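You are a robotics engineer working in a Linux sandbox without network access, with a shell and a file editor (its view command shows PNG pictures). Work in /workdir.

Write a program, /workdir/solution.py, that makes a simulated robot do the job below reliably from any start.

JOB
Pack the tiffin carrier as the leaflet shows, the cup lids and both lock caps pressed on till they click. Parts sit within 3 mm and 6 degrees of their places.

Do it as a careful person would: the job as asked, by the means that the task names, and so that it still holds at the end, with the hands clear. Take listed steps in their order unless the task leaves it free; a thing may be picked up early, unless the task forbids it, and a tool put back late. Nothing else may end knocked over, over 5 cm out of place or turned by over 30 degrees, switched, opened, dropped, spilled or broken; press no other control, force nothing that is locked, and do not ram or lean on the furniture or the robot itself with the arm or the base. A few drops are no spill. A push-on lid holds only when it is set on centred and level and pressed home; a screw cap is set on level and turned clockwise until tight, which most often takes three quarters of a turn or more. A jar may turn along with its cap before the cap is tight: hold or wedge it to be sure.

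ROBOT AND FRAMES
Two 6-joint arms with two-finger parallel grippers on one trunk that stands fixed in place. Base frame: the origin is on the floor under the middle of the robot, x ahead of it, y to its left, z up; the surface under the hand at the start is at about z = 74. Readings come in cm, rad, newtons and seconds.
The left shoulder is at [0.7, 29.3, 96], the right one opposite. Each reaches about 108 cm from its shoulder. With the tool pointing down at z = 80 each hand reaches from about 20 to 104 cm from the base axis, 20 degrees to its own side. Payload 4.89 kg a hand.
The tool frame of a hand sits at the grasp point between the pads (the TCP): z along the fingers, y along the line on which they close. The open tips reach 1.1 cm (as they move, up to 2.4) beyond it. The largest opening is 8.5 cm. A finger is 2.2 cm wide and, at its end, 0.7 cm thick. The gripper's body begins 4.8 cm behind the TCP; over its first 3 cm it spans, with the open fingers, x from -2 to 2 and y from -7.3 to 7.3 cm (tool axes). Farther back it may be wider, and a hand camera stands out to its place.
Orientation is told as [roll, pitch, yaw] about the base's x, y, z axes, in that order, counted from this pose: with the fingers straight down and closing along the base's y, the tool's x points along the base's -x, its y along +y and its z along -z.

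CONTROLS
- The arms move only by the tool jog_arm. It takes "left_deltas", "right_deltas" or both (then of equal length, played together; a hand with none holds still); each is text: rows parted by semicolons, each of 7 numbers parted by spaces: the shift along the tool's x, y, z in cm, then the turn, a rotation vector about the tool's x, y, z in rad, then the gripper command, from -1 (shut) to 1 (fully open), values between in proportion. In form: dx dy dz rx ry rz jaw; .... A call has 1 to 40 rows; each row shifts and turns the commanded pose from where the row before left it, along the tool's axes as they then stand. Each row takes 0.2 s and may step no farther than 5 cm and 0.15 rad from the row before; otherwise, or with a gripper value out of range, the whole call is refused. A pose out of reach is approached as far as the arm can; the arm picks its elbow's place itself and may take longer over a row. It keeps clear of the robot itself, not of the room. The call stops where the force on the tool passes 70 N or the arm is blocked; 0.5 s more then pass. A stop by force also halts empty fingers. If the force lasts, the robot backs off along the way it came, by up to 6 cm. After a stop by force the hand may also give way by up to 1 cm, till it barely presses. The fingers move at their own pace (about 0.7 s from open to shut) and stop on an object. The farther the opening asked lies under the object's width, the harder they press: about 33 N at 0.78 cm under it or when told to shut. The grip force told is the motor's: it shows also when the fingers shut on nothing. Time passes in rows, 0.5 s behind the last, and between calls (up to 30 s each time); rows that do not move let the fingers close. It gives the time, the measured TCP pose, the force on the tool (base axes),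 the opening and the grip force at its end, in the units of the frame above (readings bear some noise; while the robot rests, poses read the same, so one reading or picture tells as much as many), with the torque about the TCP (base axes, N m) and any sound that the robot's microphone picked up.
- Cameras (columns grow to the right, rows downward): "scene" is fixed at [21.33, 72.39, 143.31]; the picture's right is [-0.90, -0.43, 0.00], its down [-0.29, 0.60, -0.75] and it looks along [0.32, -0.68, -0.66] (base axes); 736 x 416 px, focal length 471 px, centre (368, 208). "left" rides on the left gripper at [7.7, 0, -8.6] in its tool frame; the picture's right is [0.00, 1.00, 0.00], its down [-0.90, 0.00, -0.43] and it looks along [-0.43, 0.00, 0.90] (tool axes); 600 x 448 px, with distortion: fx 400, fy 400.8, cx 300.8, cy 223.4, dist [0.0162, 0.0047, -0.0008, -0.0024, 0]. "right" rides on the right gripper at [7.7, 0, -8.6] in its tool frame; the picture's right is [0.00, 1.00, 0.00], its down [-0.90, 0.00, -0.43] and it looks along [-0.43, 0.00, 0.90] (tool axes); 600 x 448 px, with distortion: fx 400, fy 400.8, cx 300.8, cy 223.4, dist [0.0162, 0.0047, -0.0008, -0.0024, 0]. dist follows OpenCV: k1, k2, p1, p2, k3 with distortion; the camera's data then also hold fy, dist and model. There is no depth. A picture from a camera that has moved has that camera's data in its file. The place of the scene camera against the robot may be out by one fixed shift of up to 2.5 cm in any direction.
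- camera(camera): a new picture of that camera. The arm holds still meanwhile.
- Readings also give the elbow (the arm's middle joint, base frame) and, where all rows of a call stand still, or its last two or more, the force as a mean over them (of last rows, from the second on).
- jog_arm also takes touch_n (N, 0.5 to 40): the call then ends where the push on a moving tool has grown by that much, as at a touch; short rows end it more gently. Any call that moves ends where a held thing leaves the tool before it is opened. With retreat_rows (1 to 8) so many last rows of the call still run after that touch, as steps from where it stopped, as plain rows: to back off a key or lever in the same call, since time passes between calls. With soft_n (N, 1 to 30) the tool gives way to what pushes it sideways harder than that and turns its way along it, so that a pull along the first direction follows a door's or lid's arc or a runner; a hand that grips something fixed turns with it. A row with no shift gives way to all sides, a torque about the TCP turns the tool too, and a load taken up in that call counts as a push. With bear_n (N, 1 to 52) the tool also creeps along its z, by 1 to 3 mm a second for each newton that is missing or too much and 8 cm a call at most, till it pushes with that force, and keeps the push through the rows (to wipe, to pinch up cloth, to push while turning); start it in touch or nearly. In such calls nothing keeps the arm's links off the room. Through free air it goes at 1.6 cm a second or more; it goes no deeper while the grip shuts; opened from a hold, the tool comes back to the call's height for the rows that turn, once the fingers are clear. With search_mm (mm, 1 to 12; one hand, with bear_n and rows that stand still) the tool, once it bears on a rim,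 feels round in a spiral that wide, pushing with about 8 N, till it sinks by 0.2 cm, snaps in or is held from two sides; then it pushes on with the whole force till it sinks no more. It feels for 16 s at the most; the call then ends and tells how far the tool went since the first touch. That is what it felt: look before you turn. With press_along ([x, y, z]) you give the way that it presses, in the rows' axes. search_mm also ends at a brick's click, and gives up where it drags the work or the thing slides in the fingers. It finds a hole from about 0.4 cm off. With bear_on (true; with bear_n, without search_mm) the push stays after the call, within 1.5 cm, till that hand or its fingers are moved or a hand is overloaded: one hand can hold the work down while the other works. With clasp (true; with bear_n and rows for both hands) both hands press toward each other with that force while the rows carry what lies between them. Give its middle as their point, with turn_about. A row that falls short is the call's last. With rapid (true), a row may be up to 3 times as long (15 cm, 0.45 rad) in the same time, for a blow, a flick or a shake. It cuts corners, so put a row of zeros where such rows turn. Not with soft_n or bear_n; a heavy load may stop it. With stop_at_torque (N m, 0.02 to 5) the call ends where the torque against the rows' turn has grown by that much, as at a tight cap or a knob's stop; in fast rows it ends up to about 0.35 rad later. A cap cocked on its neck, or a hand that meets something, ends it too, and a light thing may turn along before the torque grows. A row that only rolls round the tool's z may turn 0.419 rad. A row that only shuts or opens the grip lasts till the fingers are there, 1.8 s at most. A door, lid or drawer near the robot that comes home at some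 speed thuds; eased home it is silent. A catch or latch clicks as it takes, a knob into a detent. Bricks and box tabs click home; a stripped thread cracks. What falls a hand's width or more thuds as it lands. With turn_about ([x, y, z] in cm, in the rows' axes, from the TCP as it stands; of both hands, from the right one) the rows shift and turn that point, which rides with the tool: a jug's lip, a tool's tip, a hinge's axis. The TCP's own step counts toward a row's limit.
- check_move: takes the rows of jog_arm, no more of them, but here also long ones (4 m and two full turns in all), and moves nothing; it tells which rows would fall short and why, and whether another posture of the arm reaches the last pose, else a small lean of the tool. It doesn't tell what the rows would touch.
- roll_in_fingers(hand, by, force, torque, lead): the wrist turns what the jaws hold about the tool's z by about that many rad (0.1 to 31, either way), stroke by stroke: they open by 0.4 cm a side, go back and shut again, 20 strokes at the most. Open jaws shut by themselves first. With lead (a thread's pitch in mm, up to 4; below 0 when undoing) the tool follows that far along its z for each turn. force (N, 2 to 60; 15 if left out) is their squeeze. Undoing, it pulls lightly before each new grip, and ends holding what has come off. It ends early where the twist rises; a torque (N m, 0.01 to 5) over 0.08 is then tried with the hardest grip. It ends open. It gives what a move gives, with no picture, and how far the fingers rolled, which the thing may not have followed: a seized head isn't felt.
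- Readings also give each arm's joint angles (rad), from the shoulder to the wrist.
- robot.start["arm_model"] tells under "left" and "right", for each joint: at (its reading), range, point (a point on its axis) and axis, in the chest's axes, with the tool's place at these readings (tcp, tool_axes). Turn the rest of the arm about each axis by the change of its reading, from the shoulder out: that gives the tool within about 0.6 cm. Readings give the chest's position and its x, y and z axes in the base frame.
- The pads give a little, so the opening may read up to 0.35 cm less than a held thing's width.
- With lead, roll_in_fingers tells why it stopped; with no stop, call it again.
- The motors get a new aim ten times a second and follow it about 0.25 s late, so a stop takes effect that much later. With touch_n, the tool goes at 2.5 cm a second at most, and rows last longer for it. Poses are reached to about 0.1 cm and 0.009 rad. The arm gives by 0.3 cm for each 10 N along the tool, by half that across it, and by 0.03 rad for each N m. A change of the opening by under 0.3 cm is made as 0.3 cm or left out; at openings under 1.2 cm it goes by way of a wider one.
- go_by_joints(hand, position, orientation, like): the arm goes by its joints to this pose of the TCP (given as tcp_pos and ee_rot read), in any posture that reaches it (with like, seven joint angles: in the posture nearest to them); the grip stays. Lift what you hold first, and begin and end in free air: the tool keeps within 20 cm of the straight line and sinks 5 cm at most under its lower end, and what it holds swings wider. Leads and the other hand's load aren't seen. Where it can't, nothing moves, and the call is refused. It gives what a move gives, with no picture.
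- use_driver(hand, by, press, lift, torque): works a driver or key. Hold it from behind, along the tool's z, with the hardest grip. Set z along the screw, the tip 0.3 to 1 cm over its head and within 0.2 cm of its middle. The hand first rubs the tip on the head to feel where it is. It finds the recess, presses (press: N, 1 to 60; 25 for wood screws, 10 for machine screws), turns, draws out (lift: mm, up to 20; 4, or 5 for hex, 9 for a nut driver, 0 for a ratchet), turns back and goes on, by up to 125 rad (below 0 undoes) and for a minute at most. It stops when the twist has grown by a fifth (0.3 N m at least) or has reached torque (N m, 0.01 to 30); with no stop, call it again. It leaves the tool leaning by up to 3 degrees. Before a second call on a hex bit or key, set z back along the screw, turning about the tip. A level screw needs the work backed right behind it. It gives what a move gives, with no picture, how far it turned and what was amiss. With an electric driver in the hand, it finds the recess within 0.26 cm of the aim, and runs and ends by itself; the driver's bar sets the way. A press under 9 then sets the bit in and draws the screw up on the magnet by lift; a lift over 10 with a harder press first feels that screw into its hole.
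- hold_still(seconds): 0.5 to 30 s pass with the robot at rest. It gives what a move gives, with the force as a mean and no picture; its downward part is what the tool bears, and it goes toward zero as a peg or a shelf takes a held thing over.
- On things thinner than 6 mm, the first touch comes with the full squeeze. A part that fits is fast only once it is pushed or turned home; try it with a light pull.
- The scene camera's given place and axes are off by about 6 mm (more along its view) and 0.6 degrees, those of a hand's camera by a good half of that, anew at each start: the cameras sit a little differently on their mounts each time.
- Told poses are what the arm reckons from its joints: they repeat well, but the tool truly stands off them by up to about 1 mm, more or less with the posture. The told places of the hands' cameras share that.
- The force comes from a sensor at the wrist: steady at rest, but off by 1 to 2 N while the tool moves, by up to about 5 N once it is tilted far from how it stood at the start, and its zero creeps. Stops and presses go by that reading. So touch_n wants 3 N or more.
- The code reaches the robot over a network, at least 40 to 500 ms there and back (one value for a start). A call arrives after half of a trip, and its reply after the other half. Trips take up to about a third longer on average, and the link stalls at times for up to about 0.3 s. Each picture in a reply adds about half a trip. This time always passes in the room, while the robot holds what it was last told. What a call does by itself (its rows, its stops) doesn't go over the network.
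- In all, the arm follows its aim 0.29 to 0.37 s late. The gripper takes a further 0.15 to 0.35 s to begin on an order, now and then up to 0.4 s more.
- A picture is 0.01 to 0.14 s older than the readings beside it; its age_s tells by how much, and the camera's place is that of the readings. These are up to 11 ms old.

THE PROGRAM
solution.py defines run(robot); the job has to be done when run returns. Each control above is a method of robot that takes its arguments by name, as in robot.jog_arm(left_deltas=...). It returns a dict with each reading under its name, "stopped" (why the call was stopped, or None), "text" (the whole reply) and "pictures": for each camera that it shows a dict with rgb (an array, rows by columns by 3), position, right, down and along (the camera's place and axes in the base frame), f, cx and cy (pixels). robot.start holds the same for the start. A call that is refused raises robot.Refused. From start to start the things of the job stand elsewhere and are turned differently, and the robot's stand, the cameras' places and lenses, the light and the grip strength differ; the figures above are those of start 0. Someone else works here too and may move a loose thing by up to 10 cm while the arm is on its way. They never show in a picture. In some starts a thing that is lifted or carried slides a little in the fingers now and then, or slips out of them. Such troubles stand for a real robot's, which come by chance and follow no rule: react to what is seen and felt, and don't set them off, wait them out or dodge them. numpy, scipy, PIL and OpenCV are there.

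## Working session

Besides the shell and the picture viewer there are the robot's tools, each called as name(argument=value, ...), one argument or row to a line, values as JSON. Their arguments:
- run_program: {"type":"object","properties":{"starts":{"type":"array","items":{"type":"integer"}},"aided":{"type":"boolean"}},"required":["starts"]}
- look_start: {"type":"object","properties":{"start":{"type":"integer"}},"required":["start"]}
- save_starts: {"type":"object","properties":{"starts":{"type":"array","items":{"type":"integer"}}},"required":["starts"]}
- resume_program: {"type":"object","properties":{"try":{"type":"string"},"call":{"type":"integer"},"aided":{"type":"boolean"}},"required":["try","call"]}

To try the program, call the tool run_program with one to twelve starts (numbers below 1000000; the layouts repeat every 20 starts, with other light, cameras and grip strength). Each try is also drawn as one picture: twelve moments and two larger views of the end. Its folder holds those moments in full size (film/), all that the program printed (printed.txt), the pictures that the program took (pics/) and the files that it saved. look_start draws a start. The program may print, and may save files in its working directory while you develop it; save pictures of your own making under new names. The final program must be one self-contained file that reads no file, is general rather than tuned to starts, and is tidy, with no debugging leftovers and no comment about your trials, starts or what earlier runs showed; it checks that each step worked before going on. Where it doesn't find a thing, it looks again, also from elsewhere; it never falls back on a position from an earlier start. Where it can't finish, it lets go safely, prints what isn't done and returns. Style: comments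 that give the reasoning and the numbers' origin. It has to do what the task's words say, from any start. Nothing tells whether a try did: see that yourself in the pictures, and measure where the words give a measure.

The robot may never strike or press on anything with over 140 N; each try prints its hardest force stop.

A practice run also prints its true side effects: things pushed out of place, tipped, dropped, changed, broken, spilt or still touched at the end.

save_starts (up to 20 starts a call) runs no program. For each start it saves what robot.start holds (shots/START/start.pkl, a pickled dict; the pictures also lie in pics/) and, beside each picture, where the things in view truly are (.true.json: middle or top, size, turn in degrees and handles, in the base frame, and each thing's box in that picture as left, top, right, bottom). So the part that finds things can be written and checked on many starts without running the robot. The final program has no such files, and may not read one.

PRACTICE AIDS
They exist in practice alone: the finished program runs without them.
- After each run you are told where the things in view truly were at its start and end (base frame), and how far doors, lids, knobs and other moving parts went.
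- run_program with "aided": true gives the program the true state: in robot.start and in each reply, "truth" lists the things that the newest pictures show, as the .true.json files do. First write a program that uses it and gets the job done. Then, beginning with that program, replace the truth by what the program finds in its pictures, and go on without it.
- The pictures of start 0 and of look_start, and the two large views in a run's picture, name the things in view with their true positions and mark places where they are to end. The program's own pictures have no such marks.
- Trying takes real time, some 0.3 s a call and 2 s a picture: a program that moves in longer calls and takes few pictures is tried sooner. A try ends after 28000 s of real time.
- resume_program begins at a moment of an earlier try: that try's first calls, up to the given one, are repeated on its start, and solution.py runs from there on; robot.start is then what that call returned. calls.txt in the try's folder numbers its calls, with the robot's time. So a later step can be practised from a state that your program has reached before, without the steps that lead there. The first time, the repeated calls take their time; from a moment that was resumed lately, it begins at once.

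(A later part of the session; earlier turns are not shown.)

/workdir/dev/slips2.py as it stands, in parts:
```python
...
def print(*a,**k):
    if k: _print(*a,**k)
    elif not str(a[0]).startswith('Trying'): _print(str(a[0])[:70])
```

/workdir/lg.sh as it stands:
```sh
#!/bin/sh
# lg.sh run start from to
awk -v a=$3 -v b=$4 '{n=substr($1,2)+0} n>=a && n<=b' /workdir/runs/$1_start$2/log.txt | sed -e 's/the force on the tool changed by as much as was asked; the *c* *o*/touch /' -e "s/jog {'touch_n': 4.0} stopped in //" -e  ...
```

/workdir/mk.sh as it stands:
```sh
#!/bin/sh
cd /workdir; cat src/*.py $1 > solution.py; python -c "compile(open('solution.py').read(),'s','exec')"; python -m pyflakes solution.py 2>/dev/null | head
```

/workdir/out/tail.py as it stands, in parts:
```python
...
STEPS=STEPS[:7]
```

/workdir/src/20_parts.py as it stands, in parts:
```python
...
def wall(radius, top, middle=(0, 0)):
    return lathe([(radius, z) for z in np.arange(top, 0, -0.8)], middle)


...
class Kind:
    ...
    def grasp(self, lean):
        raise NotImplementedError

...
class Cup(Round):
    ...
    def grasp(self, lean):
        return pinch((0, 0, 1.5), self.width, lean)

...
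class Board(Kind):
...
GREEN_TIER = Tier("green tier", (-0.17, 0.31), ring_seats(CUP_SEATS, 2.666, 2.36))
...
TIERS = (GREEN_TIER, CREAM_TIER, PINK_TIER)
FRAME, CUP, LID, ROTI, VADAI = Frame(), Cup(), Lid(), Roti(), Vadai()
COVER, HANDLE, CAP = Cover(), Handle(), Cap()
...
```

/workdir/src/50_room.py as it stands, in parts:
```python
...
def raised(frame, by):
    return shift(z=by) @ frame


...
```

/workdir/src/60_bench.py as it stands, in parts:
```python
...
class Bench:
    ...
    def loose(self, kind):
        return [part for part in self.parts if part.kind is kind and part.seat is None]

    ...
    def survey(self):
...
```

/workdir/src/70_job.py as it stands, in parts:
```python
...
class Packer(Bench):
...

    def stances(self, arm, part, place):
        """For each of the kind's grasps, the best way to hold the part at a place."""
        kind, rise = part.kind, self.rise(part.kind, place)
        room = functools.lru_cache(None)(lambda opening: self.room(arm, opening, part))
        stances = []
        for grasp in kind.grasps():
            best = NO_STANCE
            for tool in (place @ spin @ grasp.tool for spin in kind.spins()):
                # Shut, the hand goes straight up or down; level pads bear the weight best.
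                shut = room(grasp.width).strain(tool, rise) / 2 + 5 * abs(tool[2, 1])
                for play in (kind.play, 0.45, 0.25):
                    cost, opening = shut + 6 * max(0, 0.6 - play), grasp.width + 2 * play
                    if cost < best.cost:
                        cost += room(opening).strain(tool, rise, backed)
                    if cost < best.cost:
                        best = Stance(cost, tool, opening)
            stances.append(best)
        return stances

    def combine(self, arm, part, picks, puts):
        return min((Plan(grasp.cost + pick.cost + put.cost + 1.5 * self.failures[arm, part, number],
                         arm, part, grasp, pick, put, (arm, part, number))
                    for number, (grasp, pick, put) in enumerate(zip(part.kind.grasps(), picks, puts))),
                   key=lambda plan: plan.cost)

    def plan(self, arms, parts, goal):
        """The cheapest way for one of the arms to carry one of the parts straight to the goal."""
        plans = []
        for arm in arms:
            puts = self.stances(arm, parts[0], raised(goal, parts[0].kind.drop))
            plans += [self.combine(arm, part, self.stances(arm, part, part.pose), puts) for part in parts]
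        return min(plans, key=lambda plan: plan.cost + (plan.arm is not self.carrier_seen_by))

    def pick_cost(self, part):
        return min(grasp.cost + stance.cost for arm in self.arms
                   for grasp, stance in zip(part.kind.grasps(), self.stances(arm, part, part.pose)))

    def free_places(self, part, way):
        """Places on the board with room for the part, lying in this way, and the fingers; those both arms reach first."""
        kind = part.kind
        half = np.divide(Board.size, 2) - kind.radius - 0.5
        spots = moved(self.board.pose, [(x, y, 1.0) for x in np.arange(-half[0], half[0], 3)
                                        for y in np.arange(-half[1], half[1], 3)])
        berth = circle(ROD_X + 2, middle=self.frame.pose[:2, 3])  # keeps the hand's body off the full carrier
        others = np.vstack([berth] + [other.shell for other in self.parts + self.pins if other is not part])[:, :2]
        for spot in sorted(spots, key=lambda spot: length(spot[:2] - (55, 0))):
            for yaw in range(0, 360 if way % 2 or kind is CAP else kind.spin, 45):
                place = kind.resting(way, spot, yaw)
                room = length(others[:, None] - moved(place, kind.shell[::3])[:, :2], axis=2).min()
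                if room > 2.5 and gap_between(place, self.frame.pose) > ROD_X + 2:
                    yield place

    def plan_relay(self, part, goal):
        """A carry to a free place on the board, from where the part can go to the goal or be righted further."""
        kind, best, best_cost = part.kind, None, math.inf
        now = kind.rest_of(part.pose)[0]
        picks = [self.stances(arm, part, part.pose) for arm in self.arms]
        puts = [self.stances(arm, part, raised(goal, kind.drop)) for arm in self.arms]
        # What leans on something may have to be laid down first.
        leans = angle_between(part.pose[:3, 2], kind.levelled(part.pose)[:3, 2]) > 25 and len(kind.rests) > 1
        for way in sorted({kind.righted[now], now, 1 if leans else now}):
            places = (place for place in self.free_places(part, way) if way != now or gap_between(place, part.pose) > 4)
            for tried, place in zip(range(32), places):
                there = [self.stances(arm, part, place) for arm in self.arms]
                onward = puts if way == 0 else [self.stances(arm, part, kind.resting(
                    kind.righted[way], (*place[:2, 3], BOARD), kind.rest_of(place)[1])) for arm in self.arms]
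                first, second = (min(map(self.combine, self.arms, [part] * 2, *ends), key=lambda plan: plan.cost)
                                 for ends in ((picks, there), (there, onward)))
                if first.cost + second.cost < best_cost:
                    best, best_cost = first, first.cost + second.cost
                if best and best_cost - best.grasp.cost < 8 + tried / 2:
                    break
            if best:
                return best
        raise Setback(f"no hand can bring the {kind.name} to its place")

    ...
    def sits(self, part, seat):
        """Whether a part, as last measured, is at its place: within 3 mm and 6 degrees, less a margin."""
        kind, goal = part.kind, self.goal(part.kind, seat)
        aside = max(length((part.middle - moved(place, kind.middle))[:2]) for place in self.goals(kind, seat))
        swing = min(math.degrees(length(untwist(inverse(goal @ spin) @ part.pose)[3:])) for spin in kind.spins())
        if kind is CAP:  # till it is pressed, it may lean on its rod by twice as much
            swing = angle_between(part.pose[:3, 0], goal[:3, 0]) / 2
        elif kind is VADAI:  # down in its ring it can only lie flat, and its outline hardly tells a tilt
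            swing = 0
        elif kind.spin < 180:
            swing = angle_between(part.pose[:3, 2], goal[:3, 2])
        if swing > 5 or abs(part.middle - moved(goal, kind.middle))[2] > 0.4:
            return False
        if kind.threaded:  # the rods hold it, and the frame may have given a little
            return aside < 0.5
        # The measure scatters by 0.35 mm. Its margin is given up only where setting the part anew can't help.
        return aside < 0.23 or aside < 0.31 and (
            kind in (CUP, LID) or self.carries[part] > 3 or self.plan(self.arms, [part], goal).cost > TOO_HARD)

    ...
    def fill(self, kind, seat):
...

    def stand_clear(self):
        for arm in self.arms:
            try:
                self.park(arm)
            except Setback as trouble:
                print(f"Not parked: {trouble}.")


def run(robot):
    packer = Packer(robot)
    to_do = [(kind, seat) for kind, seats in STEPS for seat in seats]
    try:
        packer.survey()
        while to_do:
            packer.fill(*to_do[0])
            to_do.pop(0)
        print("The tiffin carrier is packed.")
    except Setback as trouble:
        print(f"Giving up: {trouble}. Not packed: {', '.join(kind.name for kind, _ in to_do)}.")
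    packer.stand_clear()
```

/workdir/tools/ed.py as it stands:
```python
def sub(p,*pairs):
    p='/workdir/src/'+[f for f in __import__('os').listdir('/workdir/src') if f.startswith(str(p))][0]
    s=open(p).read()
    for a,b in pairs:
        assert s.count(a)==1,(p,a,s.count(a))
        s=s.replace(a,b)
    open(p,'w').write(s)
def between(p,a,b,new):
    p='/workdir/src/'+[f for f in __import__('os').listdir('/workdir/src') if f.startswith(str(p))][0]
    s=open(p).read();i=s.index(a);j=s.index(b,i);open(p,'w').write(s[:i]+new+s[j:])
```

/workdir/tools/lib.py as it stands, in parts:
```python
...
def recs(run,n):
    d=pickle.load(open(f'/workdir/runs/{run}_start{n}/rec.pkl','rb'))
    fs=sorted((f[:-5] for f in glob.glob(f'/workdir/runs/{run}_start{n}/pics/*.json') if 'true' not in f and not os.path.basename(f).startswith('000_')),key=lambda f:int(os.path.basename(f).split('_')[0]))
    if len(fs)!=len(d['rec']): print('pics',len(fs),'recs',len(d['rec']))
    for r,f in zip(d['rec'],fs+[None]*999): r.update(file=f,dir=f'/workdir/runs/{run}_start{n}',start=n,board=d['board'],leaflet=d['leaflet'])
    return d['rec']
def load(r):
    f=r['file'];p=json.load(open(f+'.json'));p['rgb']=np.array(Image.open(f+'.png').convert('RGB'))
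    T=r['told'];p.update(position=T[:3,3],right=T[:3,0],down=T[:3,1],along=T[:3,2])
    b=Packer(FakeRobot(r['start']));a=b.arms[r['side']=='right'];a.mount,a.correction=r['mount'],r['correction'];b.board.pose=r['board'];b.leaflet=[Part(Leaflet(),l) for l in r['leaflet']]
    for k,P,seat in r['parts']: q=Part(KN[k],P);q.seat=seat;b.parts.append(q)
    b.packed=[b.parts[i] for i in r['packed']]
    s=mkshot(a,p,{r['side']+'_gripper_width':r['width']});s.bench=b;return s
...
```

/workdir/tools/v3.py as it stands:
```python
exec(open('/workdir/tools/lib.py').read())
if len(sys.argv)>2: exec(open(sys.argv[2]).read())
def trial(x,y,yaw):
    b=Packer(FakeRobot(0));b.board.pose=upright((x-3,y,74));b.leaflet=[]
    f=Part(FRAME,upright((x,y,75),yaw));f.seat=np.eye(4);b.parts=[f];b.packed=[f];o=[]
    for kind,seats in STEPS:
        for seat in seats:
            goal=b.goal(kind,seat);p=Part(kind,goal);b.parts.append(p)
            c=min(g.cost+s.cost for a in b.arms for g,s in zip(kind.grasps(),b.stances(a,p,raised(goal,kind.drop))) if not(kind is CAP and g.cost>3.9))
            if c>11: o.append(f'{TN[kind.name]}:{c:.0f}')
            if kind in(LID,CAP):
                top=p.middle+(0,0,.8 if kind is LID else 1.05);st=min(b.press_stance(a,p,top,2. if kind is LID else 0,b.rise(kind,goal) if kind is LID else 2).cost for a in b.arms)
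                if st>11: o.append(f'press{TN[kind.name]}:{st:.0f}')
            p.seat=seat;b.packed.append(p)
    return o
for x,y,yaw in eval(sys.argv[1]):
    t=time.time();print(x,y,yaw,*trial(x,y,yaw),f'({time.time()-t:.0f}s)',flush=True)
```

```bash
cd /workdir; export OMP_NUM_THREADS=1 OPENBLAS_NUM_THREADS=1; awk '/ATTEMPT roti/{f=1} /ATTEMPT pink/{f=0} f' runs/040_start244/log.txt | grep -E "OFF|carry|sits|measure.*8[23]\.[0-9]*\] sc|left [0-9]|!|hold" | sed -e 's/  */ /g' | cut -c1-150; python3 - <<'E'
import pickle,numpy as np
R=pickle.load(open('/workdir/runs/040_start244/rec.pkl','rb'))['rec'];last=None
for r in R:
    t=[(t['centre'],t['yaw']) for t in r['truth'] if 'roti' in t['name'] and t['centre'][2]>80]
    if t and t!=last and r['n']<380: print(r['n'],r['where'][-1],t);last=t
E
./lg.sh 040 256 440 560 190 | grep -B6 -A12 "not seen" | grep -v holds | head -30
cat > tools/v9.py <<'E'
exec(open('/workdir/tools/lib.py').read())
R=recs('040',242);r=[r for r in R if r['n']==100][0];b=load(r).bench;part=b.loose(GREEN_TIER)[0]
print(len(list(b.free_places(part,0))),b.pick_cost(part))
E
python3 tools/v9.py
```

```text
[261 781s] carry left cost 3.5 g0.5 pick 0.5/5.35 put 2.5/4.85 lean 6,6 to [76.11 -5.82 82.38]
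[268 799s] ! pick the roti parcel slipped out of the fingers
[275 812s] ! carry the roti parcel slipped out of the fingers
[275 812s] ! attempt the roti parcel slipped out of the fingers
[284 839s] carry right cost 2.9 g0.0 pick 0.4/5.35 put 2.5/4.85 lean 0,0 to [76.1 -5.83 82.57]
[291 860s] === OFF roti parcel [-0.01 0.33 0. ]
[294 871s] hold [-0.02 0.01 0.07][-0. -0. -0.2] sc 0.78 was err[-0.05 -0.07 0.12] tilt 0/0 dyaw -0.0 now err[-0.04 -0.07 0.05] tilt 0/0 dyaw 0.2
[303 892s] sits False [ 0.05 -0.33 0.04]
[303 892s] ! attempt the roti parcel does not sit right
[311 911s] measure roti parcel [76.14 -5.49 83.22] sc 0.80 tilt 0 err[-0.06 -0.09 0.12] tilt 0/0 dyaw 0.0
[311 911s] sits False [ 0.05 -0.34 0.06]
[311 911s] carry right cost 7.0 g0.0 pick 4.5/4.85 put 2.5/4.85 lean 0,0 to [76.12 -5.79 82.51]
[321 936s] hold [-0.03 0.01 0.06][-0. -0. -0.4] sc 0.76 was err[ 0.02 -0.06 0.14] tilt 0/0 dyaw -0.5 now err[ 0.05 -0.05 0.09] tilt 0/0 dyaw -0.1
[330 957s] sits True [-0.01 -0.02 0.02]
[334 968s] carry right cost 3.6 g0.0 pick 0.3/5.35 put 3.3/5.35 lean 0,0 to [ 75.31 -10.7 82.53]
[341 988s] === OFF roti parcel [-0.17 -0.28 0. ]
[344 1000s] hold [-0.02 0.02 0.04][0. 0. 0.9] sc 0.70 was err[-0.07 -0.08 0.05] tilt 0/0 dyaw 0.6 now err[-0.04 -0.06 0.01] tilt 0/0 dyaw -0.3
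[353 1020s] sits True [ 0.04 0.13 -0.03]
294 check_hold [([76.1, -5.4, 89.6], 170.0)]
301 view [([76.2, -5.4, 83.1], 171.0)]
321 check_hold [([76.1, -5.7, 89.5], 171.0)]
328 view [([76.2, -5.7, 83.1], 169.0)]
344 check_hold [([75.2, -10.9, 89.6], -10.0), ([76.2, -5.7, 83.1], 169.0)]
351 view [([75.3, -11.1, 83.1], -9.0), ([76.1, -6.0, 83.1], 169.0)]
[477 1430s] hold [0.34 0. 0.51][0. 0. 0.] sc 0.40 was err[0.39 0.07 0.32] tilt 22/1 now err[0.39 0.08 -0.29] tilt 22/1
[477 1430s] picked w 4.08 gf 0.6
[482 1444s] ! check_hold the vadai is not seen in the fingers
[482 1444s] unload
[482 1444s] put_down
[487 1456s] ! check_hold the vadai is not seen in the fingers
[492 1469s] ! carry the vadai is not seen in the fingers
[492 1469s] ! attempt the vadai is not seen in the fingers
[492 1469s] ATTEMPT vadai [2.61 -2.61 11.2]
[492 1469s] find_carrier
[496 1484s] carrier sc 0.85 n 208 d [-0.06 0.02 -0.02] 0.4 err[0.01 0.11 -0.06] tilt 0/0 dyaw 0.4
[500 1497s] measure vadai [62.49 9.76 75.12] sc 0.88 tilt 0 err[0.09 0.06 -0.08] tilt 0/6
[500 1497s] carry left cost 5.3 g0.5 pick 0.3/5.55 put 4.5/5.55 lean 6,6 to [85.35 8.74 86.44]
[527 1546s] hold [-0.01 0.06 0.02][0. 0. -0.] sc 0.71 was err[-0.04 0.08 -0.07] tilt 0/1 now err[-0.02 0.14 -0.09] tilt 0/1
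[527 1546s] picked w 4.08 gf 0.6
[529 1554s] hold [-0. 0.01 0.01][-0. 0. 0.] sc 0.62 was err[-0.03 0.12 -0.08] tilt 0/1 now err[-0.04 0.13 -0.09] tilt 0/1
0 0.10069740667850856
```

```bash
cd /workdir; python3 - <<'E'
import pickle,numpy as np
R=pickle.load(open('/workdir/runs/040_start244/rec.pkl','rb'))['rec'];last=None
for r in R:
    g=lambda n:[tuple(t['centre'][:2]) for t in r['truth'] if n in t['name'] and (t['centre'][2]>80 or n=='green')]
    t=g('frame'),g('green'),g('cream'),g('roti')
    if t!=last and 250<r['n']<400: print(r['n'],r['where'][-1],*t);last=t
E
./lg.sh 040 244 344 380 190 | cut -c1-170
```

```text
251 view [(75.7, -8.3)] [(75.9, -8.2)] [(75.7, -8.2)] []
294 check_hold [(75.7, -8.3)] [(75.9, -8.2)] [(75.7, -8.2)] [(76.1, -5.4)]
301 view [(75.7, -8.3)] [(75.9, -8.2)] [(75.8, -8.1)] [(76.2, -5.4)]
321 check_hold [(75.7, -8.3)] [(75.9, -8.2)] [(75.8, -8.1)] [(76.1, -5.7)]
328 view [(75.7, -8.3)] [(75.9, -8.2)] [(75.8, -8.1)] [(76.2, -5.7)]
344 check_hold [(75.7, -8.3)] [(75.9, -8.2)] [(75.8, -8.1)] [(75.2, -10.9), (76.2, -5.7)]
351 view [(75.7, -8.3)] [(75.8, -8.3)] [(75.7, -8.4)] [(75.3, -11.1), (76.1, -6.0)]
384 view [(75.7, -8.3)] [(75.8, -8.4)] [(75.7, -8.5)] [(75.3, -11.2), (76.1, -6.1)]
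[344 1000s] hold [-0.02 0.02 0.04][0. 0. 0.9] sc 0.70 was err[-0.07 -0.08 0.05] tilt 0/0 dyaw 0.6 now err[-0.04 -0.06 0.01] tilt 0/0 dyaw -0.3
[344 1000s] carrier sc 0.88 n 57 d [0.02 -0.02 0.] -0.0 err[0.06 0.01 0.13] tilt 0/0 dyaw -0.4
[353 1020s] measure roti parcel [75.22 -11.15 83.2] sc 0.81 tilt 0 err[-0.08 -0.05 0.1] tilt 0/0 dyaw 0.0
[353 1020s] carrier sc 0.89 n 201 d [-0.07 -0.27 0.05] 0.0 err[-0.01 -0.26 0.18] tilt 0/0 dyaw -0.4
[353 1020s] sits True [0.04 0.13 -0.03]
[353 1020s] ATTEMPT pink tier [0. 0. 10.7]
[357 1030s] measure pink tier [83.44 -23.04 77.65] sc 0.91 tilt 0 err[-0.06 -0.04 0.05] tilt 0/0 dyaw -0.1
[357 1030s] carry right cost 0.1 g0.0 pick 0.0/2.64 put 0.1/2.64 lean 0,0 to [75.69 -8.56 85.83]
[364 1051s] picked w 0.45 gf 35.0
[366 1058s] hold [-0.1 -0.03 0.16][-0. -0. 0.2] sc 0.81 was err[-0.06 -0.03 0.11] tilt 0/1 dyaw 0.1 now err[0.03 -0.08 -0.04] tilt 0/1 dyaw -0.1
[366 1058s] carrier sc 0.91 n 35 d [0.04 -0. 0.] 0.2 err[0.02 -0.26 0.18] tilt 0/0 dyaw -0.1
[368 1064s] row 15 (right: touch tcp [74.58, -15.03, 94.8] F [0.0, 1.6, -3.2] w 0.45
[368 1064s] left 0.88
[371 1069s] hold [-0.01 0.01 0.01][-0. 0. 0.] sc 0.81 was err[0.11 -0.03 -0.07] tilt 0/1 dyaw -0.1 now err[0.12 -0.02 -0.08] tilt 0/1 dyaw -0.1
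[371 1069s] carrier sc 0.88 n 36 d [0. 0.03 0.] 0.0 err[0.02 -0.24 0.18] tilt 0/0 dyaw -0.1
[373 1075s] row 17 (right: touch tcp [74.67, -15.01, 94.62] F [-0.7, 1.2, -2.3] w 0.45
[373 1075s] left 0.71
[376 1080s] hold [-0.03 0.04 0.07][0. 0. 0.] sc 0.80 was err[0.11 -0.01 -0.07] tilt 0/1 dyaw 0.2 now err[0.15 0.03 -0.14] tilt 0/1 dyaw 0.1
[376 1080s] carrier sc 0.87 n 35 d [-0. 0. 0.] -0.0 err[0.02 -0.24 0.18] tilt 0/0 dyaw -0.1
[378 1086s] row 18 (right: touch tcp [74.79, -14.89, 94.6] F [-0.8, 2.2, -1.9] w 0.45
[378 1086s] left 0.60
```

```bash
cd /workdir; export OMP_NUM_THREADS=1 OPENBLAS_NUM_THREADS=1; cat > out/e.py <<'E'
exec(open('tools/ed.py').read())
sub(70,
('''    def stances(self, arm, part, place):
        """For each of the kind's grasps, the best way to hold the part at a place."""
        kind, rise = part.kind, self.rise(part.kind, place)
''','''    def stances(self, arm, part, place, plays=None):
        """For each of the kind's grasps, the best way to hold the part at a place and to open by one of these plays."""
        kind, rise = part.kind, self.rise(part.kind, place)
        plays = plays or (kind.play, 0.45, 0.25)
'''),
('''                for play in (kind.play, 0.45, 0.25):
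                    cost, opening = shut + 6 * max(0, 0.6 - play), grasp.width + 2 * play
''','''                for play in plays:
                    cost, opening = shut + 6 * max(0, min(0.6, plays[0]) - play), grasp.width + 2 * play
'''),
('''    def combine(self, arm, part, picks, puts):
''','''    def puts(self, arm, part, goal):
        """The stances at a seat. Inside a tier the fingers open by little, lest they shove it along its wall."""
        return self.stances(arm, part, raised(goal, part.kind.drop), None if part.kind.threaded else (0.35, 0.25))

    def combine(self, arm, part, picks, puts):
'''),
("puts = self.stances(arm, parts[0], raised(goal, parts[0].kind.drop))","puts = self.puts(arm, parts[0], goal)"),
("puts = [self.stances(arm, part, raised(goal, kind.drop)) for arm in self.arms]","puts = [self.puts(arm, part, goal) for arm in self.arms]"),
("""        half = np.divide(Board.size, 2) - kind.radius - 0.5
""","""        half = np.divide(Board.size, 2) - (3.5 if kind in TIERS else kind.radius + 0.5)  # a tier may overhang the edge
"""),
("""        if kind.threaded:  # the rods hold it, and the frame may have given a little
            return aside < 0.5
""","""        if kind.threaded:  # so near, only the rods or the rim can hold it at this height; the frame may have given a little
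            return aside < (0.5 if kind is COVER else 0.9)
"""),
('''    def stand_clear(self):
''','''    def recheck(self, kind, seats):
        """Goes over the food that went in first once more, as a later piece may have pushed it aside."""
        for part, seat in zip([part for part in self.packed if part.kind is kind], seats[:-1]):
            self.packed.remove(part)
            part.seat = None
            self.fill(kind, seat)

    def stand_clear(self):
'''),
('''    to_do = [(kind, seat) for kind, seats in STEPS for seat in seats]
    try:
        packer.survey()
        while to_do:
            packer.fill(*to_do[0])
            to_do.pop(0)
        print("The tiffin carrier is packed.")
    except Setback as trouble:
        print(f"Giving up: {trouble}. Not packed: {', '.join(kind.name for kind, _ in to_do)}.")
''','''    try:
        packer.survey()
        for kind, seats in STEPS:
            for seat in seats:
                packer.fill(kind, seat)
            if kind in (ROTI, VADAI):
                packer.recheck(kind, seats)
        print("The tiffin carrier is packed.")
    except Setback as trouble:
        done = collections.Counter(part.kind for part in packer.packed)
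        left = [f"{kind.count - done[kind]} {kind.name}" for kind, _ in STEPS if done[kind] < kind.count]
        print(f"Giving up: {trouble}. Not packed: {', '.join(left)}.")
'''))
E
python3 out/e.py; python3 tools/v9.py; sed -i 's/b.stances(a,p,raised(goal,kind.drop))/b.puts(a,p,goal)/' tools/v3.py; (python3 tools/v3.py "[(x,y,w) for x in (82,83,) for y in (0,) for w in (90,135,0,20,70,45)]" > out/a.txt &  python3 tools/v3.py "[(x,y,w) for x,y in ((85,6),(87,11),(55,0)) for w in (90,135,0,20)]" > out/b.txt; wait); cat out/a.txt out/b.txt | sed 's/([0-9]*s)//' | paste -sd'|'
```

```text
11 0.10069740667850856
82 0 90 |82 0 135 |82 0 0 |82 0 20 |82 0 70 |82 0 45 |83 0 90 |83 0 135 |83 0 0 |83 0 20 |83 0 70 |83 0 45 |85 6 90 |85 6 135 |85 6 0 |85 6 20 |87 11 90 |87 11 135 |87 11 0 |87 11 20 |55 0 90 |55 0 135 |55 0 0 |55 0 20 
```

```bash
cd /workdir; ./mk.sh dev/trace.py; cp -r src bak/src_041; python3 -c "import ast;ast.parse(open('/workdir/solution.py').read())"; df -h /workdir | tail -1
```

```text
/dev/vda        252G   11G   72G  13% /
```

run_program(
  starts=[276,261,262,263,264,265,266,267,268,269,270,277],
  aided=true,
)

```text
start 276: the program ran to its end; ended at 1869 s after 709 calls; force stops 0; side effects: none; picture: runs/041_start276/film.png
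truly, at the start (base frame, cm): tiffin frame middle [84.5, 5.5, 84.4], turned -90.0 degrees; green tiffin tier middle [91.0, 50.5, 77.5], turned 56.0 degrees; cream tiffin tier middle [88.5, 24.0, 77.6], turned 0.0 degrees; pink tiffin tier middle [88.5, -13.0, 77.6], turned 0.0 degrees; dhal cup middle [75.3, 57.2, 75.5], turned 10.0 degrees; dhal cup middle [75.5, 36.5, 76.5], turned -90.0 degrees; roti parcel middle [66.8, 20.1, 76.6], turned 16.0 degrees; roti parcel middle [75.7, 24.0, 76.6], turned -90.0 degrees; vadai fritter middle [62.6, -4.6, 75.4], turned -99.0 degrees; vadai fritter middle [63.7, -24.6, 75.7], turned -88.0 degrees; vadai fritter middle [68.9, -12.5, 76.1], turned 25.0 degrees; vadai fritter middle [62.8, 9.6, 75.5], turned -10.0 degrees; tiffin cover middle [89.5, -30.3, 76.6], turned -90.0 degrees; tiffin handle middle [69.5, 5.5, 78.8], turned -90.0 degrees; orange cup lid middle [65.3, 55.0, 74.8], turned 72.0 degrees; orange cup lid middle [63.7, 38.2, 75.6], turned 167.0 degrees
truly, at the end (base frame, cm): tiffin frame middle [84.5, 5.5, 84.4], turned -90.0 degrees; green tiffin tier middle [84.5, 5.5, 78.9], turned 90.0 degrees; cream tiffin tier middle [84.5, 5.4, 83.6], turned 90.0 degrees; pink tiffin tier middle [84.6, 5.5, 88.3], turned -90.0 degrees; tiffin cover middle [84.5, 5.6, 92.0], turned -67.0 degrees; tiffin handle middle [84.6, 5.4, 94.2], turned -90.0 degrees; brass lock cap middle [84.5, -2.5, 93.6], turned -135.0 degrees; brass lock cap middle [84.5, 13.5, 93.6], turned 135.0 degrees
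Trying again: the vadai does not sit right.
The tiffin carrier is packed.

start 261: the program ran to its end; ended at 1527 s after 635 calls; force stops 0; side effects: none; picture: runs/041_start261/film.png
truly, at the start (base frame, cm): tiffin frame middle [69.5, -4.5, 84.4], turned -90.0 degrees; green tiffin tier middle [80.8, 37.7, 77.6], turned -51.0 degrees; cream tiffin tier middle [72.2, 15.2, 77.6], turned 96.0 degrees; pink tiffin tier middle [73.5, -23.0, 77.6], turned 0.0 degrees; dhal cup middle [57.7, 38.9, 76.5], turned -170.0 degrees; dhal cup middle [52.8, 10.5, 76.5], turned 168.0 degrees; roti parcel middle [52.3, 21.7, 76.6], turned -180.0 degrees; roti parcel middle [60.7, 14.0, 76.6], turned -90.0 degrees; vadai fritter middle [56.3, -45.7, 76.1], turned -61.0 degrees; vadai fritter middle [58.7, -30.0, 76.1], turned -88.0 degrees; vadai fritter middle [60.2, -20.5, 76.1], turned -90.0 degrees; vadai fritter middle [82.5, -11.3, 76.1], turned -109.0 degrees; tiffin cover middle [74.5, -40.3, 76.6], turned -90.0 degrees; tiffin handle middle [54.5, -4.5, 78.8], turned -90.0 degrees; orange cup lid middle [49.3, 38.2, 75.4], turned -41.0 degrees; orange cup lid middle [52.9, 28.6, 75.8], turned 84.0 degrees
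truly, at the end (base frame, cm): tiffin frame middle [69.5, -4.5, 84.4], turned -90.0 degrees; green tiffin tier middle [69.6, -4.4, 78.9], turned -90.0 degrees; cream tiffin tier middle [69.5, -4.6, 83.6], turned 90.0 degrees; pink tiffin tier middle [69.6, -4.5, 88.3], turned 90.0 degrees; roti parcel middle [72.1, -4.5, 83.1], turned 91.0 degrees; roti parcel middle [67.1, -4.5, 83.1], turned -89.0 degrees; vadai fritter middle [72.2, -1.9, 87.3], turned 1.0 degrees; vadai fritter middle [67.0, -7.2, 87.3], turned -38.0 degrees; vadai fritter middle [72.3, -7.1, 87.3], turned -147.0 degrees; vadai fritter middle [66.8, -1.8, 87.3], turned -174.0 degrees; tiffin cover middle [69.5, -4.5, 92.0], turned -60.0 degrees; tiffin handle middle [69.5, -4.5, 94.2], turned -90.0 degrees; brass lock cap middle [69.5, 3.5, 93.6], turned 147.0 degrees; brass lock cap middle [69.5, -12.5, 93.6], turned -95.0 degrees
Trying again: the cream tier is no longer under the hand.
Trying again: the cream tier was not where it was expected.
The tiffin carrier is packed.

start 262: the program ran to its end; ended at 2326 s after 702 calls; force stops 0; side effects: none; picture: runs/041_start262/film.png
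truly, at the start (base frame, cm): tiffin frame middle [82.5, -7.8, 84.4], turned 173.0 degrees; green tiffin tier middle [90.2, 35.2, 77.5], turned -89.0 degrees; cream tiffin tier middle [88.5, 9.0, 77.6], turned 0.0 degrees; pink tiffin tier middle [88.5, -28.0, 77.6], turned 0.0 degrees; dhal cup middle [76.6, 33.3, 76.5], turned 26.0 degrees; dhal cup middle [77.2, 21.0, 76.5], turned 116.0 degrees; roti parcel middle [66.7, 6.0, 76.6], turned 57.0 degrees; roti parcel middle [75.7, 9.0, 76.6], turned -90.0 degrees; vadai fritter middle [68.0, -25.5, 76.1], turned -90.0 degrees; vadai fritter middle [73.9, -25.8, 76.1], turned 89.0 degrees; vadai fritter middle [96.7, -48.2, 76.1], turned -55.0 degrees; vadai fritter middle [67.9, -49.5, 76.1], turned 77.0 degrees; tiffin cover middle [84.7, -44.4, 76.6], turned 90.0 degrees; tiffin handle middle [69.5, -9.5, 78.8], turned -90.0 degrees; orange cup lid middle [64.3, 39.3, 74.8], turned 166.0 degrees; orange cup lid middle [68.0, 24.0, 75.8], turned 170.0 degrees
truly, at the end (base frame, cm): tiffin frame middle [82.3, -7.8, 84.4], turned 166.0 degrees; green tiffin tier middle [82.4, -7.8, 78.9], turned 166.0 degrees; cream tiffin tier middle [82.3, -7.7, 83.6], turned -14.0 degrees; pink tiffin tier middle [82.2, -7.8, 88.3], turned -14.0 degrees; vadai fritter middle [84.3, -10.9, 87.3], turned -149.0 degrees; vadai fritter middle [80.4, -4.7, 87.3], turned 34.0 degrees; vadai fritter middle [79.2, -9.7, 87.3], turned 160.0 degrees; tiffin cover middle [82.1, -7.8, 92.0], turned 105.0 degrees; tiffin handle middle [82.2, -7.7, 94.2], turned 166.0 degrees; brass lock cap middle [62.0, -37.9, 74.8], turned 162.0 degrees; brass lock cap middle [88.6, -9.6, 93.5], turned -138.0 degrees
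Trying again: the lock cap does not sit right.
Trying again: the lock cap did not click.
Trying again: the lock cap was not where it was expected.
Trying again: no hand can bring the lock cap to its place.
Trying again: no hand can bring the lock cap to its place.
Trying again: no hand can bring the lock cap to its place.
Trying again: no hand can bring the lock cap to its place.
Trying again: no hand can bring the lock cap to its place.
Trying again: no hand can bring the lock cap to its place.
Trying again: no hand can bring the lock cap to its place.
Trying again: no hand can bring the lock cap to its place.
Trying again: no hand can bring the lock cap to its place.
Trying again: no hand can bring the lock cap to its place.
Trying again: no hand can bring the lock cap to its place.
Trying again: no hand can bring the lock cap to its place.
Trying again: no hand can bring the lock cap to its place.
Giving up: the lock cap could not be packed. Not packed: 2 lock cap.

start 263: the program ran to its end; ended at 1911 s after 703 calls; force stops 0; side effects: none; picture: runs/041_start263/film.png
truly, at the start (base frame, cm): tiffin frame middle [82.7, -12.4, 84.4], turned -10.0 degrees; green tiffin tier middle [83.5, 26.0, 77.6], turned 0.0 degrees; cream tiffin tier middle [83.5, 9.0, 77.6], turned 0.0 degrees; pink tiffin tier middle [84.8, -29.7, 77.6], turned 178.0 degrees; dhal cup middle [79.8, 40.8, 75.5], turned -54.0 degrees; dhal cup middle [70.5, 21.5, 76.5], turned -90.0 degrees; roti parcel middle [60.0, 10.8, 76.6], turned -54.0 degrees; roti parcel middle [69.8, 7.4, 76.6], turned 79.0 degrees; vadai fritter middle [62.1, -43.9, 76.1], turned -31.0 degrees; vadai fritter middle [61.5, -51.5, 76.1], turned 105.0 degrees; vadai fritter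 middle [70.2, -25.5, 76.1], turned -90.0 degrees; vadai fritter middle [73.4, -41.5, 76.1], turned -154.0 degrees; tiffin cover middle [84.5, -45.3, 76.6], turned -90.0 degrees; tiffin handle middle [64.5, -9.5, 78.8], turned -90.0 degrees; orange cup lid middle [63.3, 30.0, 75.8], turned -90.0 degrees; orange cup lid middle [63.3, 21.0, 75.8], turned -90.0 degrees
truly, at the end (base frame, cm): tiffin frame middle [82.7, -12.4, 84.4], turned -11.0 degrees; green tiffin tier middle [82.8, -12.4, 78.9], turned -11.0 degrees; cream tiffin tier middle [82.8, -12.4, 83.6], turned -11.0 degrees; pink tiffin tier middle [82.7, -12.4, 88.3], turned 169.0 degrees; dhal cup middle [82.2, -15.6, 78.3], turned -42.0 degrees; roti parcel middle [83.2, -10.0, 83.1], turned -11.0 degrees; tiffin cover middle [82.7, -12.4, 92.0], turned -60.0 degrees; tiffin handle middle [82.8, -12.3, 94.2], turned 169.0 degrees; brass lock cap middle [74.8, -10.9, 93.6], turned 118.0 degrees; brass lock cap middle [90.6, -13.8, 93.6], turned -86.0 degrees
Trying again: the handle slipped out of the fingers.
Trying again: the lock cap was not where it was expected.
The tiffin carrier is packed.

start 264: the program ran to its end; ended at 1987 s after 756 calls; force stops 0; side effects: none; picture: runs/041_start264/film.png
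truly, at the start (base frame, cm): tiffin frame middle [77.5, -6.1, 84.4], turned -10.0 degrees; green tiffin tier middle [86.5, 33.4, 77.6], turned 140.0 degrees; cream tiffin tier middle [83.5, 14.0, 77.6], turned 0.0 degrees; pink tiffin tier middle [83.5, -23.0, 77.6], turned 0.0 degrees; dhal cup middle [70.5, 35.0, 76.5], turned -90.0 degrees; dhal cup middle [69.9, 47.2, 75.5], turned 106.0 degrees; roti parcel middle [64.0, 17.1, 76.6], turned 83.0 degrees; roti parcel middle [70.7, 14.0, 76.6], turned -90.0 degrees; vadai fritter middle [58.5, -2.0, 75.7], turned -136.0 degrees; vadai fritter middle [57.4, -40.2, 75.1], turned 92.0 degrees; vadai fritter middle [60.5, -20.7, 76.1], turned -113.0 degrees; vadai fritter middle [58.5, -30.2, 75.7], turned -71.0 degrees; tiffin cover middle [84.5, -40.3, 76.6], turned -90.0 degrees; tiffin handle middle [64.5, -4.5, 78.8], turned -90.0 degrees; orange cup lid middle [58.4, 34.4, 75.5], turned 178.0 degrees; orange cup lid middle [68.5, 27.9, 75.8], turned 176.0 degrees
truly, at the end (base frame, cm): tiffin frame middle [77.5, -6.1, 84.4], turned -10.0 degrees; green tiffin tier middle [77.6, -6.0, 78.9], turned 170.0 degrees; cream tiffin tier middle [77.5, -6.0, 83.6], turned -11.0 degrees; pink tiffin tier middle [77.6, -6.1, 88.3], turned -11.0 degrees; roti parcel middle [77.0, -8.5, 83.1], turned -10.0 degrees; roti parcel middle [78.1, -3.5, 83.1], turned 169.0 degrees; vadai fritter middle [74.4, -8.3, 87.3], turned -107.0 degrees; vadai fritter middle [79.6, -9.1, 87.3], turned 30.0 degrees; vadai fritter middle [80.6, -4.1, 87.3], turned -80.0 degrees; vadai fritter middle [75.3, -2.9, 87.3], turned -132.0 degrees; tiffin cover middle [77.5, -6.1, 92.0], turned -68.0 degrees; tiffin handle middle [77.4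, -6.1, 94.2], turned -10.0 degrees; brass lock cap middle [69.7, -4.6, 93.6], turned 26.0 degrees; brass lock cap middle [85.4, -7.5, 93.6], turned -83.0 degrees
Trying again: the cream tier is no longer under the hand.
Trying again: the cream tier was not where it was expected.
Trying again: the lock cap was not where it was expected.
Trying again: the lock cap did not click.
Trying again: no hand can bring the lock cap to its place.
Trying again: no hand can bring the lock cap to its place.
The tiffin carrier is packed.

start 265: the program ran to its end; ended at 1771 s after 656 calls; force stops 0; side effects: none; picture: runs/041_start265/film.png
truly, at the start (base frame, cm): tiffin frame middle [70.0, 3.5, 84.4], turned -89.0 degrees; green tiffin tier middle [78.1, 45.7, 77.6], turned -85.0 degrees; cream tiffin tier middle [73.6, 22.1, 77.6], turned 1.0 degrees; pink tiffin tier middle [74.5, -14.9, 77.6], turned 1.0 degrees; dhal cup middle [48.2, 43.5, 76.3], turned -5.0 degrees; dhal cup middle [51.7, 21.1, 76.5], turned 141.0 degrees; roti parcel middle [48.8, 11.2, 76.3], turned 83.0 degrees; roti parcel middle [60.9, 23.1, 76.6], turned -92.0 degrees; vadai fritter middle [53.1, -14.1, 76.1], turned -162.0 degrees; vadai fritter middle [50.9, -28.8, 76.1], turned 103.0 degrees; vadai fritter middle [61.1, -12.7, 76.1], turned -89.0 degrees; vadai fritter middle [61.4, -25.0, 76.1], turned -73.0 degrees; tiffin cover middle [75.9, -32.2, 76.6], turned -89.0 degrees; tiffin handle middle [55.0, 3.1, 78.8], turned -89.0 degrees; orange cup lid middle [65.5, 34.6, 75.8], turned 93.0 degrees; orange cup lid middle [49.8, 31.6, 75.8], turned -168.0 degrees
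truly, at the end (base frame, cm): tiffin frame middle [70.1, 3.5, 84.4], turned -89.0 degrees; green tiffin tier middle [70.2, 3.4, 78.9], turned 91.0 degrees; cream tiffin tier middle [70.1, 3.5, 83.6], turned -89.0 degrees; pink tiffin tier middle [70.1, 3.5, 88.3], turned -89.0 degrees; roti parcel middle [67.7, 3.5, 83.1], turned 91.0 degrees; roti parcel middle [72.6, 3.6, 83.1], turned -89.0 degrees; vadai fritter middle [67.5, 0.7, 87.3], turned 146.0 degrees; vadai fritter middle [67.3, 6.1, 87.4], turned -146.0 degrees; vadai fritter middle [72.7, 0.9, 87.3], turned -118.0 degrees; tiffin cover middle [70.1, 3.5, 92.0], turned -47.0 degrees; tiffin handle middle [70.1, 3.4, 94.2], turned -89.0 degrees; brass lock cap middle [70.2, -4.5, 93.6], turned -124.0 degrees; brass lock cap middle [69.9, 11.5, 93.6], turned -147.0 degrees
Trying again: the cover slipped out of the fingers.
Trying again: the lock cap was not where it was expected.
The tiffin carrier is packed.

start 266: the program ran to its end; ended at 1685 s after 662 calls; force stops 0; side effects: none; picture: runs/041_start266/film.png
truly, at the start (base frame, cm): tiffin frame middle [79.5, 5.5, 84.4], turned -90.0 degrees; green tiffin tier middle [85.5, 43.6, 77.6], turned 53.0 degrees; cream tiffin tier middle [83.5, 24.0, 77.6], turned 0.0 degrees; pink tiffin tier middle [83.5, -13.0, 77.6], turned 0.0 degrees; dhal cup middle [63.4, 33.7, 76.5], turned 6.0 degrees; dhal cup middle [70.5, 36.5, 76.5], turned -90.0 degrees; roti parcel middle [63.5, 24.0, 76.6], turned -90.0 degrees; roti parcel middle [70.7, 24.0, 76.6], turned -90.0 degrees; vadai fritter middle [58.4, -23.2, 75.6], turned -86.0 degrees; vadai fritter middle [60.2, -33.2, 76.1], turned 160.0 degrees; vadai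 fritter middle [59.8, 6.3, 76.1], turned -96.0 degrees; vadai fritter middle [57.4, -4.3, 75.1], turned 37.0 degrees; tiffin cover middle [84.5, -30.3, 76.6], turned -90.0 degrees; tiffin handle middle [64.5, 5.5, 78.8], turned -90.0 degrees; orange cup lid middle [67.5, 48.4, 75.8], turned 85.0 degrees; orange cup lid middle [66.1, 58.2, 74.8], turned 83.0 degrees
truly, at the end (base frame, cm): tiffin frame middle [79.5, 5.5, 84.4], turned -90.0 degrees; green tiffin tier middle [79.5, 5.6, 78.9], turned -90.0 degrees; cream tiffin tier middle [79.6, 5.4, 83.6], turned 90.0 degrees; pink tiffin tier middle [79.6, 5.5, 88.3], turned -90.0 degrees; tiffin cover middle [79.6, 5.5, 92.0], turned -60.0 degrees; tiffin handle middle [79.5, 5.5, 94.2], turned -90.0 degrees; brass lock cap middle [79.5, 13.5, 93.6], turned 75.0 degrees
Trying again: the roti parcel does not sit right.
Trying again: the left arm was stopped: it fell short.
The tiffin carrier is packed.

start 267: the program ran to its end; ended at 1968 s after 680 calls; force stops 0; side effects: none; picture: runs/041_start267/film.png
truly, at the start (base frame, cm): tiffin frame middle [75.1, -3.8, 84.4], turned -89.0 degrees; green tiffin tier middle [78.4, 31.7, 77.6], turned 1.0 degrees; cream tiffin tier middle [82.2, 16.0, 77.6], turned -3.0 degrees; pink tiffin tier middle [79.4, -22.3, 77.6], turned 1.0 degrees; dhal cup middle [65.3, 35.5, 76.5], turned -89.0 degrees; dhal cup middle [65.5, 27.0, 76.5], turned -89.0 degrees; roti parcel middle [55.7, 15.7, 76.6], turned 36.0 degrees; roti parcel middle [66.8, 16.8, 76.6], turned -138.0 degrees; vadai fritter middle [53.6, -1.6, 75.6], turned -64.0 degrees; vadai fritter middle [56.5, -32.6, 76.1], turned -84.0 degrees; vadai fritter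 middle [59.0, -24.2, 76.1], turned 171.0 degrees; vadai fritter middle [66.2, -27.5, 76.1], turned -89.0 degrees; tiffin cover middle [80.7, -39.5, 76.6], turned -89.0 degrees; tiffin handle middle [60.1, -4.1, 78.8], turned -89.0 degrees; orange cup lid middle [56.3, 41.0, 75.4], turned 161.0 degrees; orange cup lid middle [54.8, 25.9, 75.8], turned -66.0 degrees
truly, at the end (base frame, cm): tiffin frame middle [75.1, -3.8, 84.4], turned -89.0 degrees; green tiffin tier middle [75.1, -3.9, 78.9], turned 91.0 degrees; cream tiffin tier middle [75.2, -3.9, 83.6], turned -89.0 degrees; pink tiffin tier middle [75.1, -3.8, 88.3], turned -90.0 degrees; tiffin cover middle [75.1, -3.9, 92.0], turned -68.0 degrees; tiffin handle middle [75.0, -3.8, 94.2], turned -90.0 degrees; brass lock cap middle [75.0, 4.2, 93.6], turned 143.0 degrees
Trying again: the roti parcel does not sit right.
The tiffin carrier is packed.

start 268: the program ran to its end; ended at 1859 s after 680 calls; force stops 0; side effects: none; picture: runs/041_start268/film.png
truly, at the start (base frame, cm): tiffin frame middle [79.5, -9.5, 84.4], turned -90.0 degrees; green tiffin tier middle [92.6, 25.9, 77.6], turned 179.0 degrees; cream tiffin tier middle [83.5, 9.0, 77.6], turned 0.0 degrees; pink tiffin tier middle [83.5, -28.0, 77.6], turned 0.0 degrees; dhal cup middle [81.1, 41.9, 75.5], turned -30.0 degrees; dhal cup middle [72.7, 28.2, 76.5], turned 63.0 degrees; roti parcel middle [64.4, 18.3, 76.6], turned -10.0 degrees; roti parcel middle [70.7, 9.0, 76.6], turned -90.0 degrees; vadai fritter middle [58.1, -46.0, 75.6], turned 179.0 degrees; vadai fritter middle [69.9, -40.4, 76.1], turned 149.0 degrees; vadai fritter middle [57.8, -13.3, 75.5], turned 38.0 degrees; vadai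 fritter middle [70.2, -33.0, 76.1], turned -90.0 degrees; tiffin cover middle [83.1, -46.1, 76.6], turned -162.0 degrees; tiffin handle middle [64.5, -9.5, 78.8], turned -90.0 degrees; orange cup lid middle [61.8, 36.7, 75.3], turned -171.0 degrees; orange cup lid middle [63.3, 26.9, 75.8], turned 180.0 degrees
truly, at the end (base frame, cm): tiffin frame middle [79.5, -9.5, 84.4], turned -90.0 degrees; green tiffin tier middle [79.6, -9.6, 78.9], turned 91.0 degrees; cream tiffin tier middle [79.6, -9.6, 83.6], turned 90.0 degrees; pink tiffin tier middle [79.5, -9.5, 88.3], turned -89.0 degrees; vadai fritter middle [76.9, -12.3, 87.3], turned -148.0 degrees; vadai fritter middle [82.2, -12.1, 87.3], turned -131.0 degrees; tiffin cover middle [79.6, -9.5, 92.0], turned -136.0 degrees; tiffin handle middle [79.5, -9.5, 94.2], turned -90.0 degrees; brass lock cap middle [79.4, -1.5, 93.6], turned 138.0 degrees; brass lock cap middle [79.6, -17.5, 93.6], turned -125.0 degrees
Trying again: the cup lid is no longer under the hand.
Trying again: the cup lid was not where it was expected.
Trying again: the roti parcel slipped out of the fingers.
Trying again: the roti parcel does not sit right.
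The tiffin carrier is packed.

start 269: the program ran to its end; ended at 1621 s after 615 calls; force stops 0; side effects: none; picture: runs/041_start269/film.png
truly, at the start (base frame, cm): tiffin frame middle [75.8, 13.4, 84.4], turned 0.0 degrees; green tiffin tier middle [83.4, 51.1, 77.6], turned 116.0 degrees; cream tiffin tier middle [78.5, 29.0, 77.6], turned 0.0 degrees; pink tiffin tier middle [78.5, -8.0, 77.6], turned 0.0 degrees; dhal cup middle [65.5, 50.0, 76.5], turned -90.0 degrees; dhal cup middle [65.5, 41.5, 76.5], turned -90.0 degrees; roti parcel middle [53.4, 27.4, 76.4], turned 78.0 degrees; roti parcel middle [65.7, 29.0, 76.6], turned -90.0 degrees; vadai fritter middle [53.7, 7.9, 75.7], turned -17.0 degrees; vadai fritter middle [52.5, -29.5, 75.3], turned -133.0 degrees; vadai fritter middle [60.9, -27.6, 76.1], turned -108.0 degrees; vadai fritter middle [55.2, -11.6, 76.1], turned 166.0 degrees; tiffin cover middle [79.5, -25.3, 76.6], turned -90.0 degrees; tiffin handle middle [59.5, 10.5, 78.8], turned -90.0 degrees; orange cup lid middle [56.3, 53.8, 75.6], turned 9.0 degrees; orange cup lid middle [54.8, 43.5, 75.8], turned 155.0 degrees
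truly, at the end (base frame, cm): tiffin frame middle [75.8, 13.4, 84.4], turned 0.0 degrees; green tiffin tier middle [75.7, 13.4, 78.9], turned 180.0 degrees; cream tiffin tier middle [75.7, 13.4, 83.6], turned 0.0 degrees; pink tiffin tier middle [75.8, 13.4, 88.3], turned 0.0 degrees; tiffin cover middle [75.8, 13.4, 92.0], turned -59.0 degrees; tiffin handle middle [75.7, 13.4, 94.2], turned -1.0 degrees; brass lock cap middle [83.8, 13.3, 93.6], turned 72.0 degrees; brass lock cap middle [67.8, 13.5, 93.6], turned -150.0 degrees
The tiffin carrier is packed.

start 270: the program ran to its end; ended at 1437 s after 585 calls; force stops 0; side effects: none; picture: runs/041_start270/film.png
truly, at the start (base frame, cm): tiffin frame middle [63.5, -9.9, 84.4], turned -90.0 degrees; green tiffin tier middle [73.1, 31.2, 77.6], turned 41.0 degrees; cream tiffin tier middle [67.6, 8.6, 77.6], turned 0.0 degrees; pink tiffin tier middle [67.5, -28.4, 77.6], turned 0.0 degrees; dhal cup middle [54.6, 29.6, 76.5], turned -90.0 degrees; dhal cup middle [49.2, 40.0, 75.5], turned -168.0 degrees; roti parcel middle [46.4, 4.3, 76.6], turned 176.0 degrees; roti parcel middle [54.8, 8.6, 76.6], turned -90.0 degrees; vadai fritter middle [46.3, -39.3, 76.1], turned 165.0 degrees; vadai fritter middle [75.4, -14.4, 76.1], turned -29.0 degrees; vadai fritter middle [42.4, -11.0, 75.6], turned 140.0 degrees; vadai fritter middle [50.5, -28.1, 76.1], turned 134.0 degrees; tiffin cover middle [68.5, -45.7, 76.6], turned -90.0 degrees; tiffin handle middle [48.5, -9.9, 78.8], turned -90.0 degrees; orange cup lid middle [46.3, 11.8, 75.8], turned -174.0 degrees; orange cup lid middle [52.5, 20.8, 75.8], turned -143.0 degrees
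truly, at the end (base frame, cm): tiffin frame middle [63.6, -10.0, 84.4], turned -90.0 degrees; green tiffin tier middle [63.7, -9.9, 78.9], turned -90.0 degrees; cream tiffin tier middle [63.8, -10.0, 83.6], turned -90.0 degrees; pink tiffin tier middle [63.7, -9.9, 88.3], turned 90.0 degrees; roti parcel middle [66.3, -9.9, 83.1], turned 90.0 degrees; roti parcel middle [61.3, -10.0, 83.1], turned -90.0 degrees; vadai fritter middle [61.0, -7.4, 87.3], turned -15.0 degrees; vadai fritter middle [66.3, -7.4, 87.3], turned -172.0 degrees; vadai fritter middle [66.2, -12.6, 87.3], turned 93.0 degrees; tiffin cover middle [63.7, -10.0, 92.0], turned -55.0 degrees; tiffin handle middle [63.7, -9.9, 94.2], turned -90.0 degrees; brass lock cap middle [63.6, -2.0, 93.6], turned 128.0 degrees; brass lock cap middle [63.7, -18.0, 93.6], turned -122.0 degrees; yellow t-shirt middle [61.0, 77.1, 78.4], its own corners (two of the hem, then the upper outer ends) [[62.2, 70.2, 74.1], [61.8, 91.2, 74.9], [67.1, 82.5, 74.1], [66.1, 78.6, 74.1]], the middle of its top edge [68.3, 84.1, 74.1], 14% lying open
The tiffin carrier is packed.

start 277: the program ran to its end; ended at 1818 s after 697 calls; force stops 0; side effects: none; picture: runs/041_start277/film.png
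truly, at the start (base frame, cm): tiffin frame middle [80.8, 10.0, 84.4], turned -90.0 degrees; green tiffin tier middle [91.8, 51.3, 77.6], turned -80.0 degrees; cream tiffin tier middle [84.8, 28.5, 77.6], turned 0.0 degrees; pink tiffin tier middle [84.9, -8.5, 77.6], turned 0.0 degrees; dhal cup middle [71.7, 49.4, 76.5], turned -90.0 degrees; dhal cup middle [71.7, 40.9, 76.5], turned -90.0 degrees; roti parcel middle [64.8, 28.4, 76.6], turned -90.0 degrees; roti parcel middle [72.0, 28.4, 76.6], turned -90.0 degrees; vadai fritter middle [72.2, -6.1, 76.1], turned 7.0 degrees; vadai fritter middle [67.4, -16.5, 76.1], turned -18.0 degrees; vadai fritter middle [75.6, -27.0, 76.1], turned 4.0 degrees; vadai fritter middle [58.1, 1.5, 75.1], turned 38.0 degrees; tiffin cover middle [86.0, -25.8, 76.6], turned -90.0 degrees; tiffin handle middle [65.8, 9.9, 78.8], turned -90.0 degrees; orange cup lid middle [70.4, 63.0, 74.8], turned 180.0 degrees; orange cup lid middle [61.0, 37.9, 75.8], turned 109.0 degrees
truly, at the end (base frame, cm): tiffin frame middle [80.8, 10.0, 84.4], turned -90.0 degrees; green tiffin tier middle [80.8, 10.0, 78.9], turned -90.0 degrees; cream tiffin tier middle [81.0, 10.0, 83.6], turned 90.0 degrees; pink tiffin tier middle [80.9, 10.0, 88.3], turned -91.0 degrees; tiffin cover middle [80.9, 9.9, 92.0], turned -65.0 degrees; tiffin handle middle [80.9, 9.9, 94.2], turned -91.0 degrees; brass lock cap middle [80.8, 18.0, 93.6], turned 160.0 degrees
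Trying again: the roti parcel does not sit right.
Trying again: the roti parcel does not sit right.
Trying again: the roti parcel does not sit right.
The tiffin carrier is packed.
```

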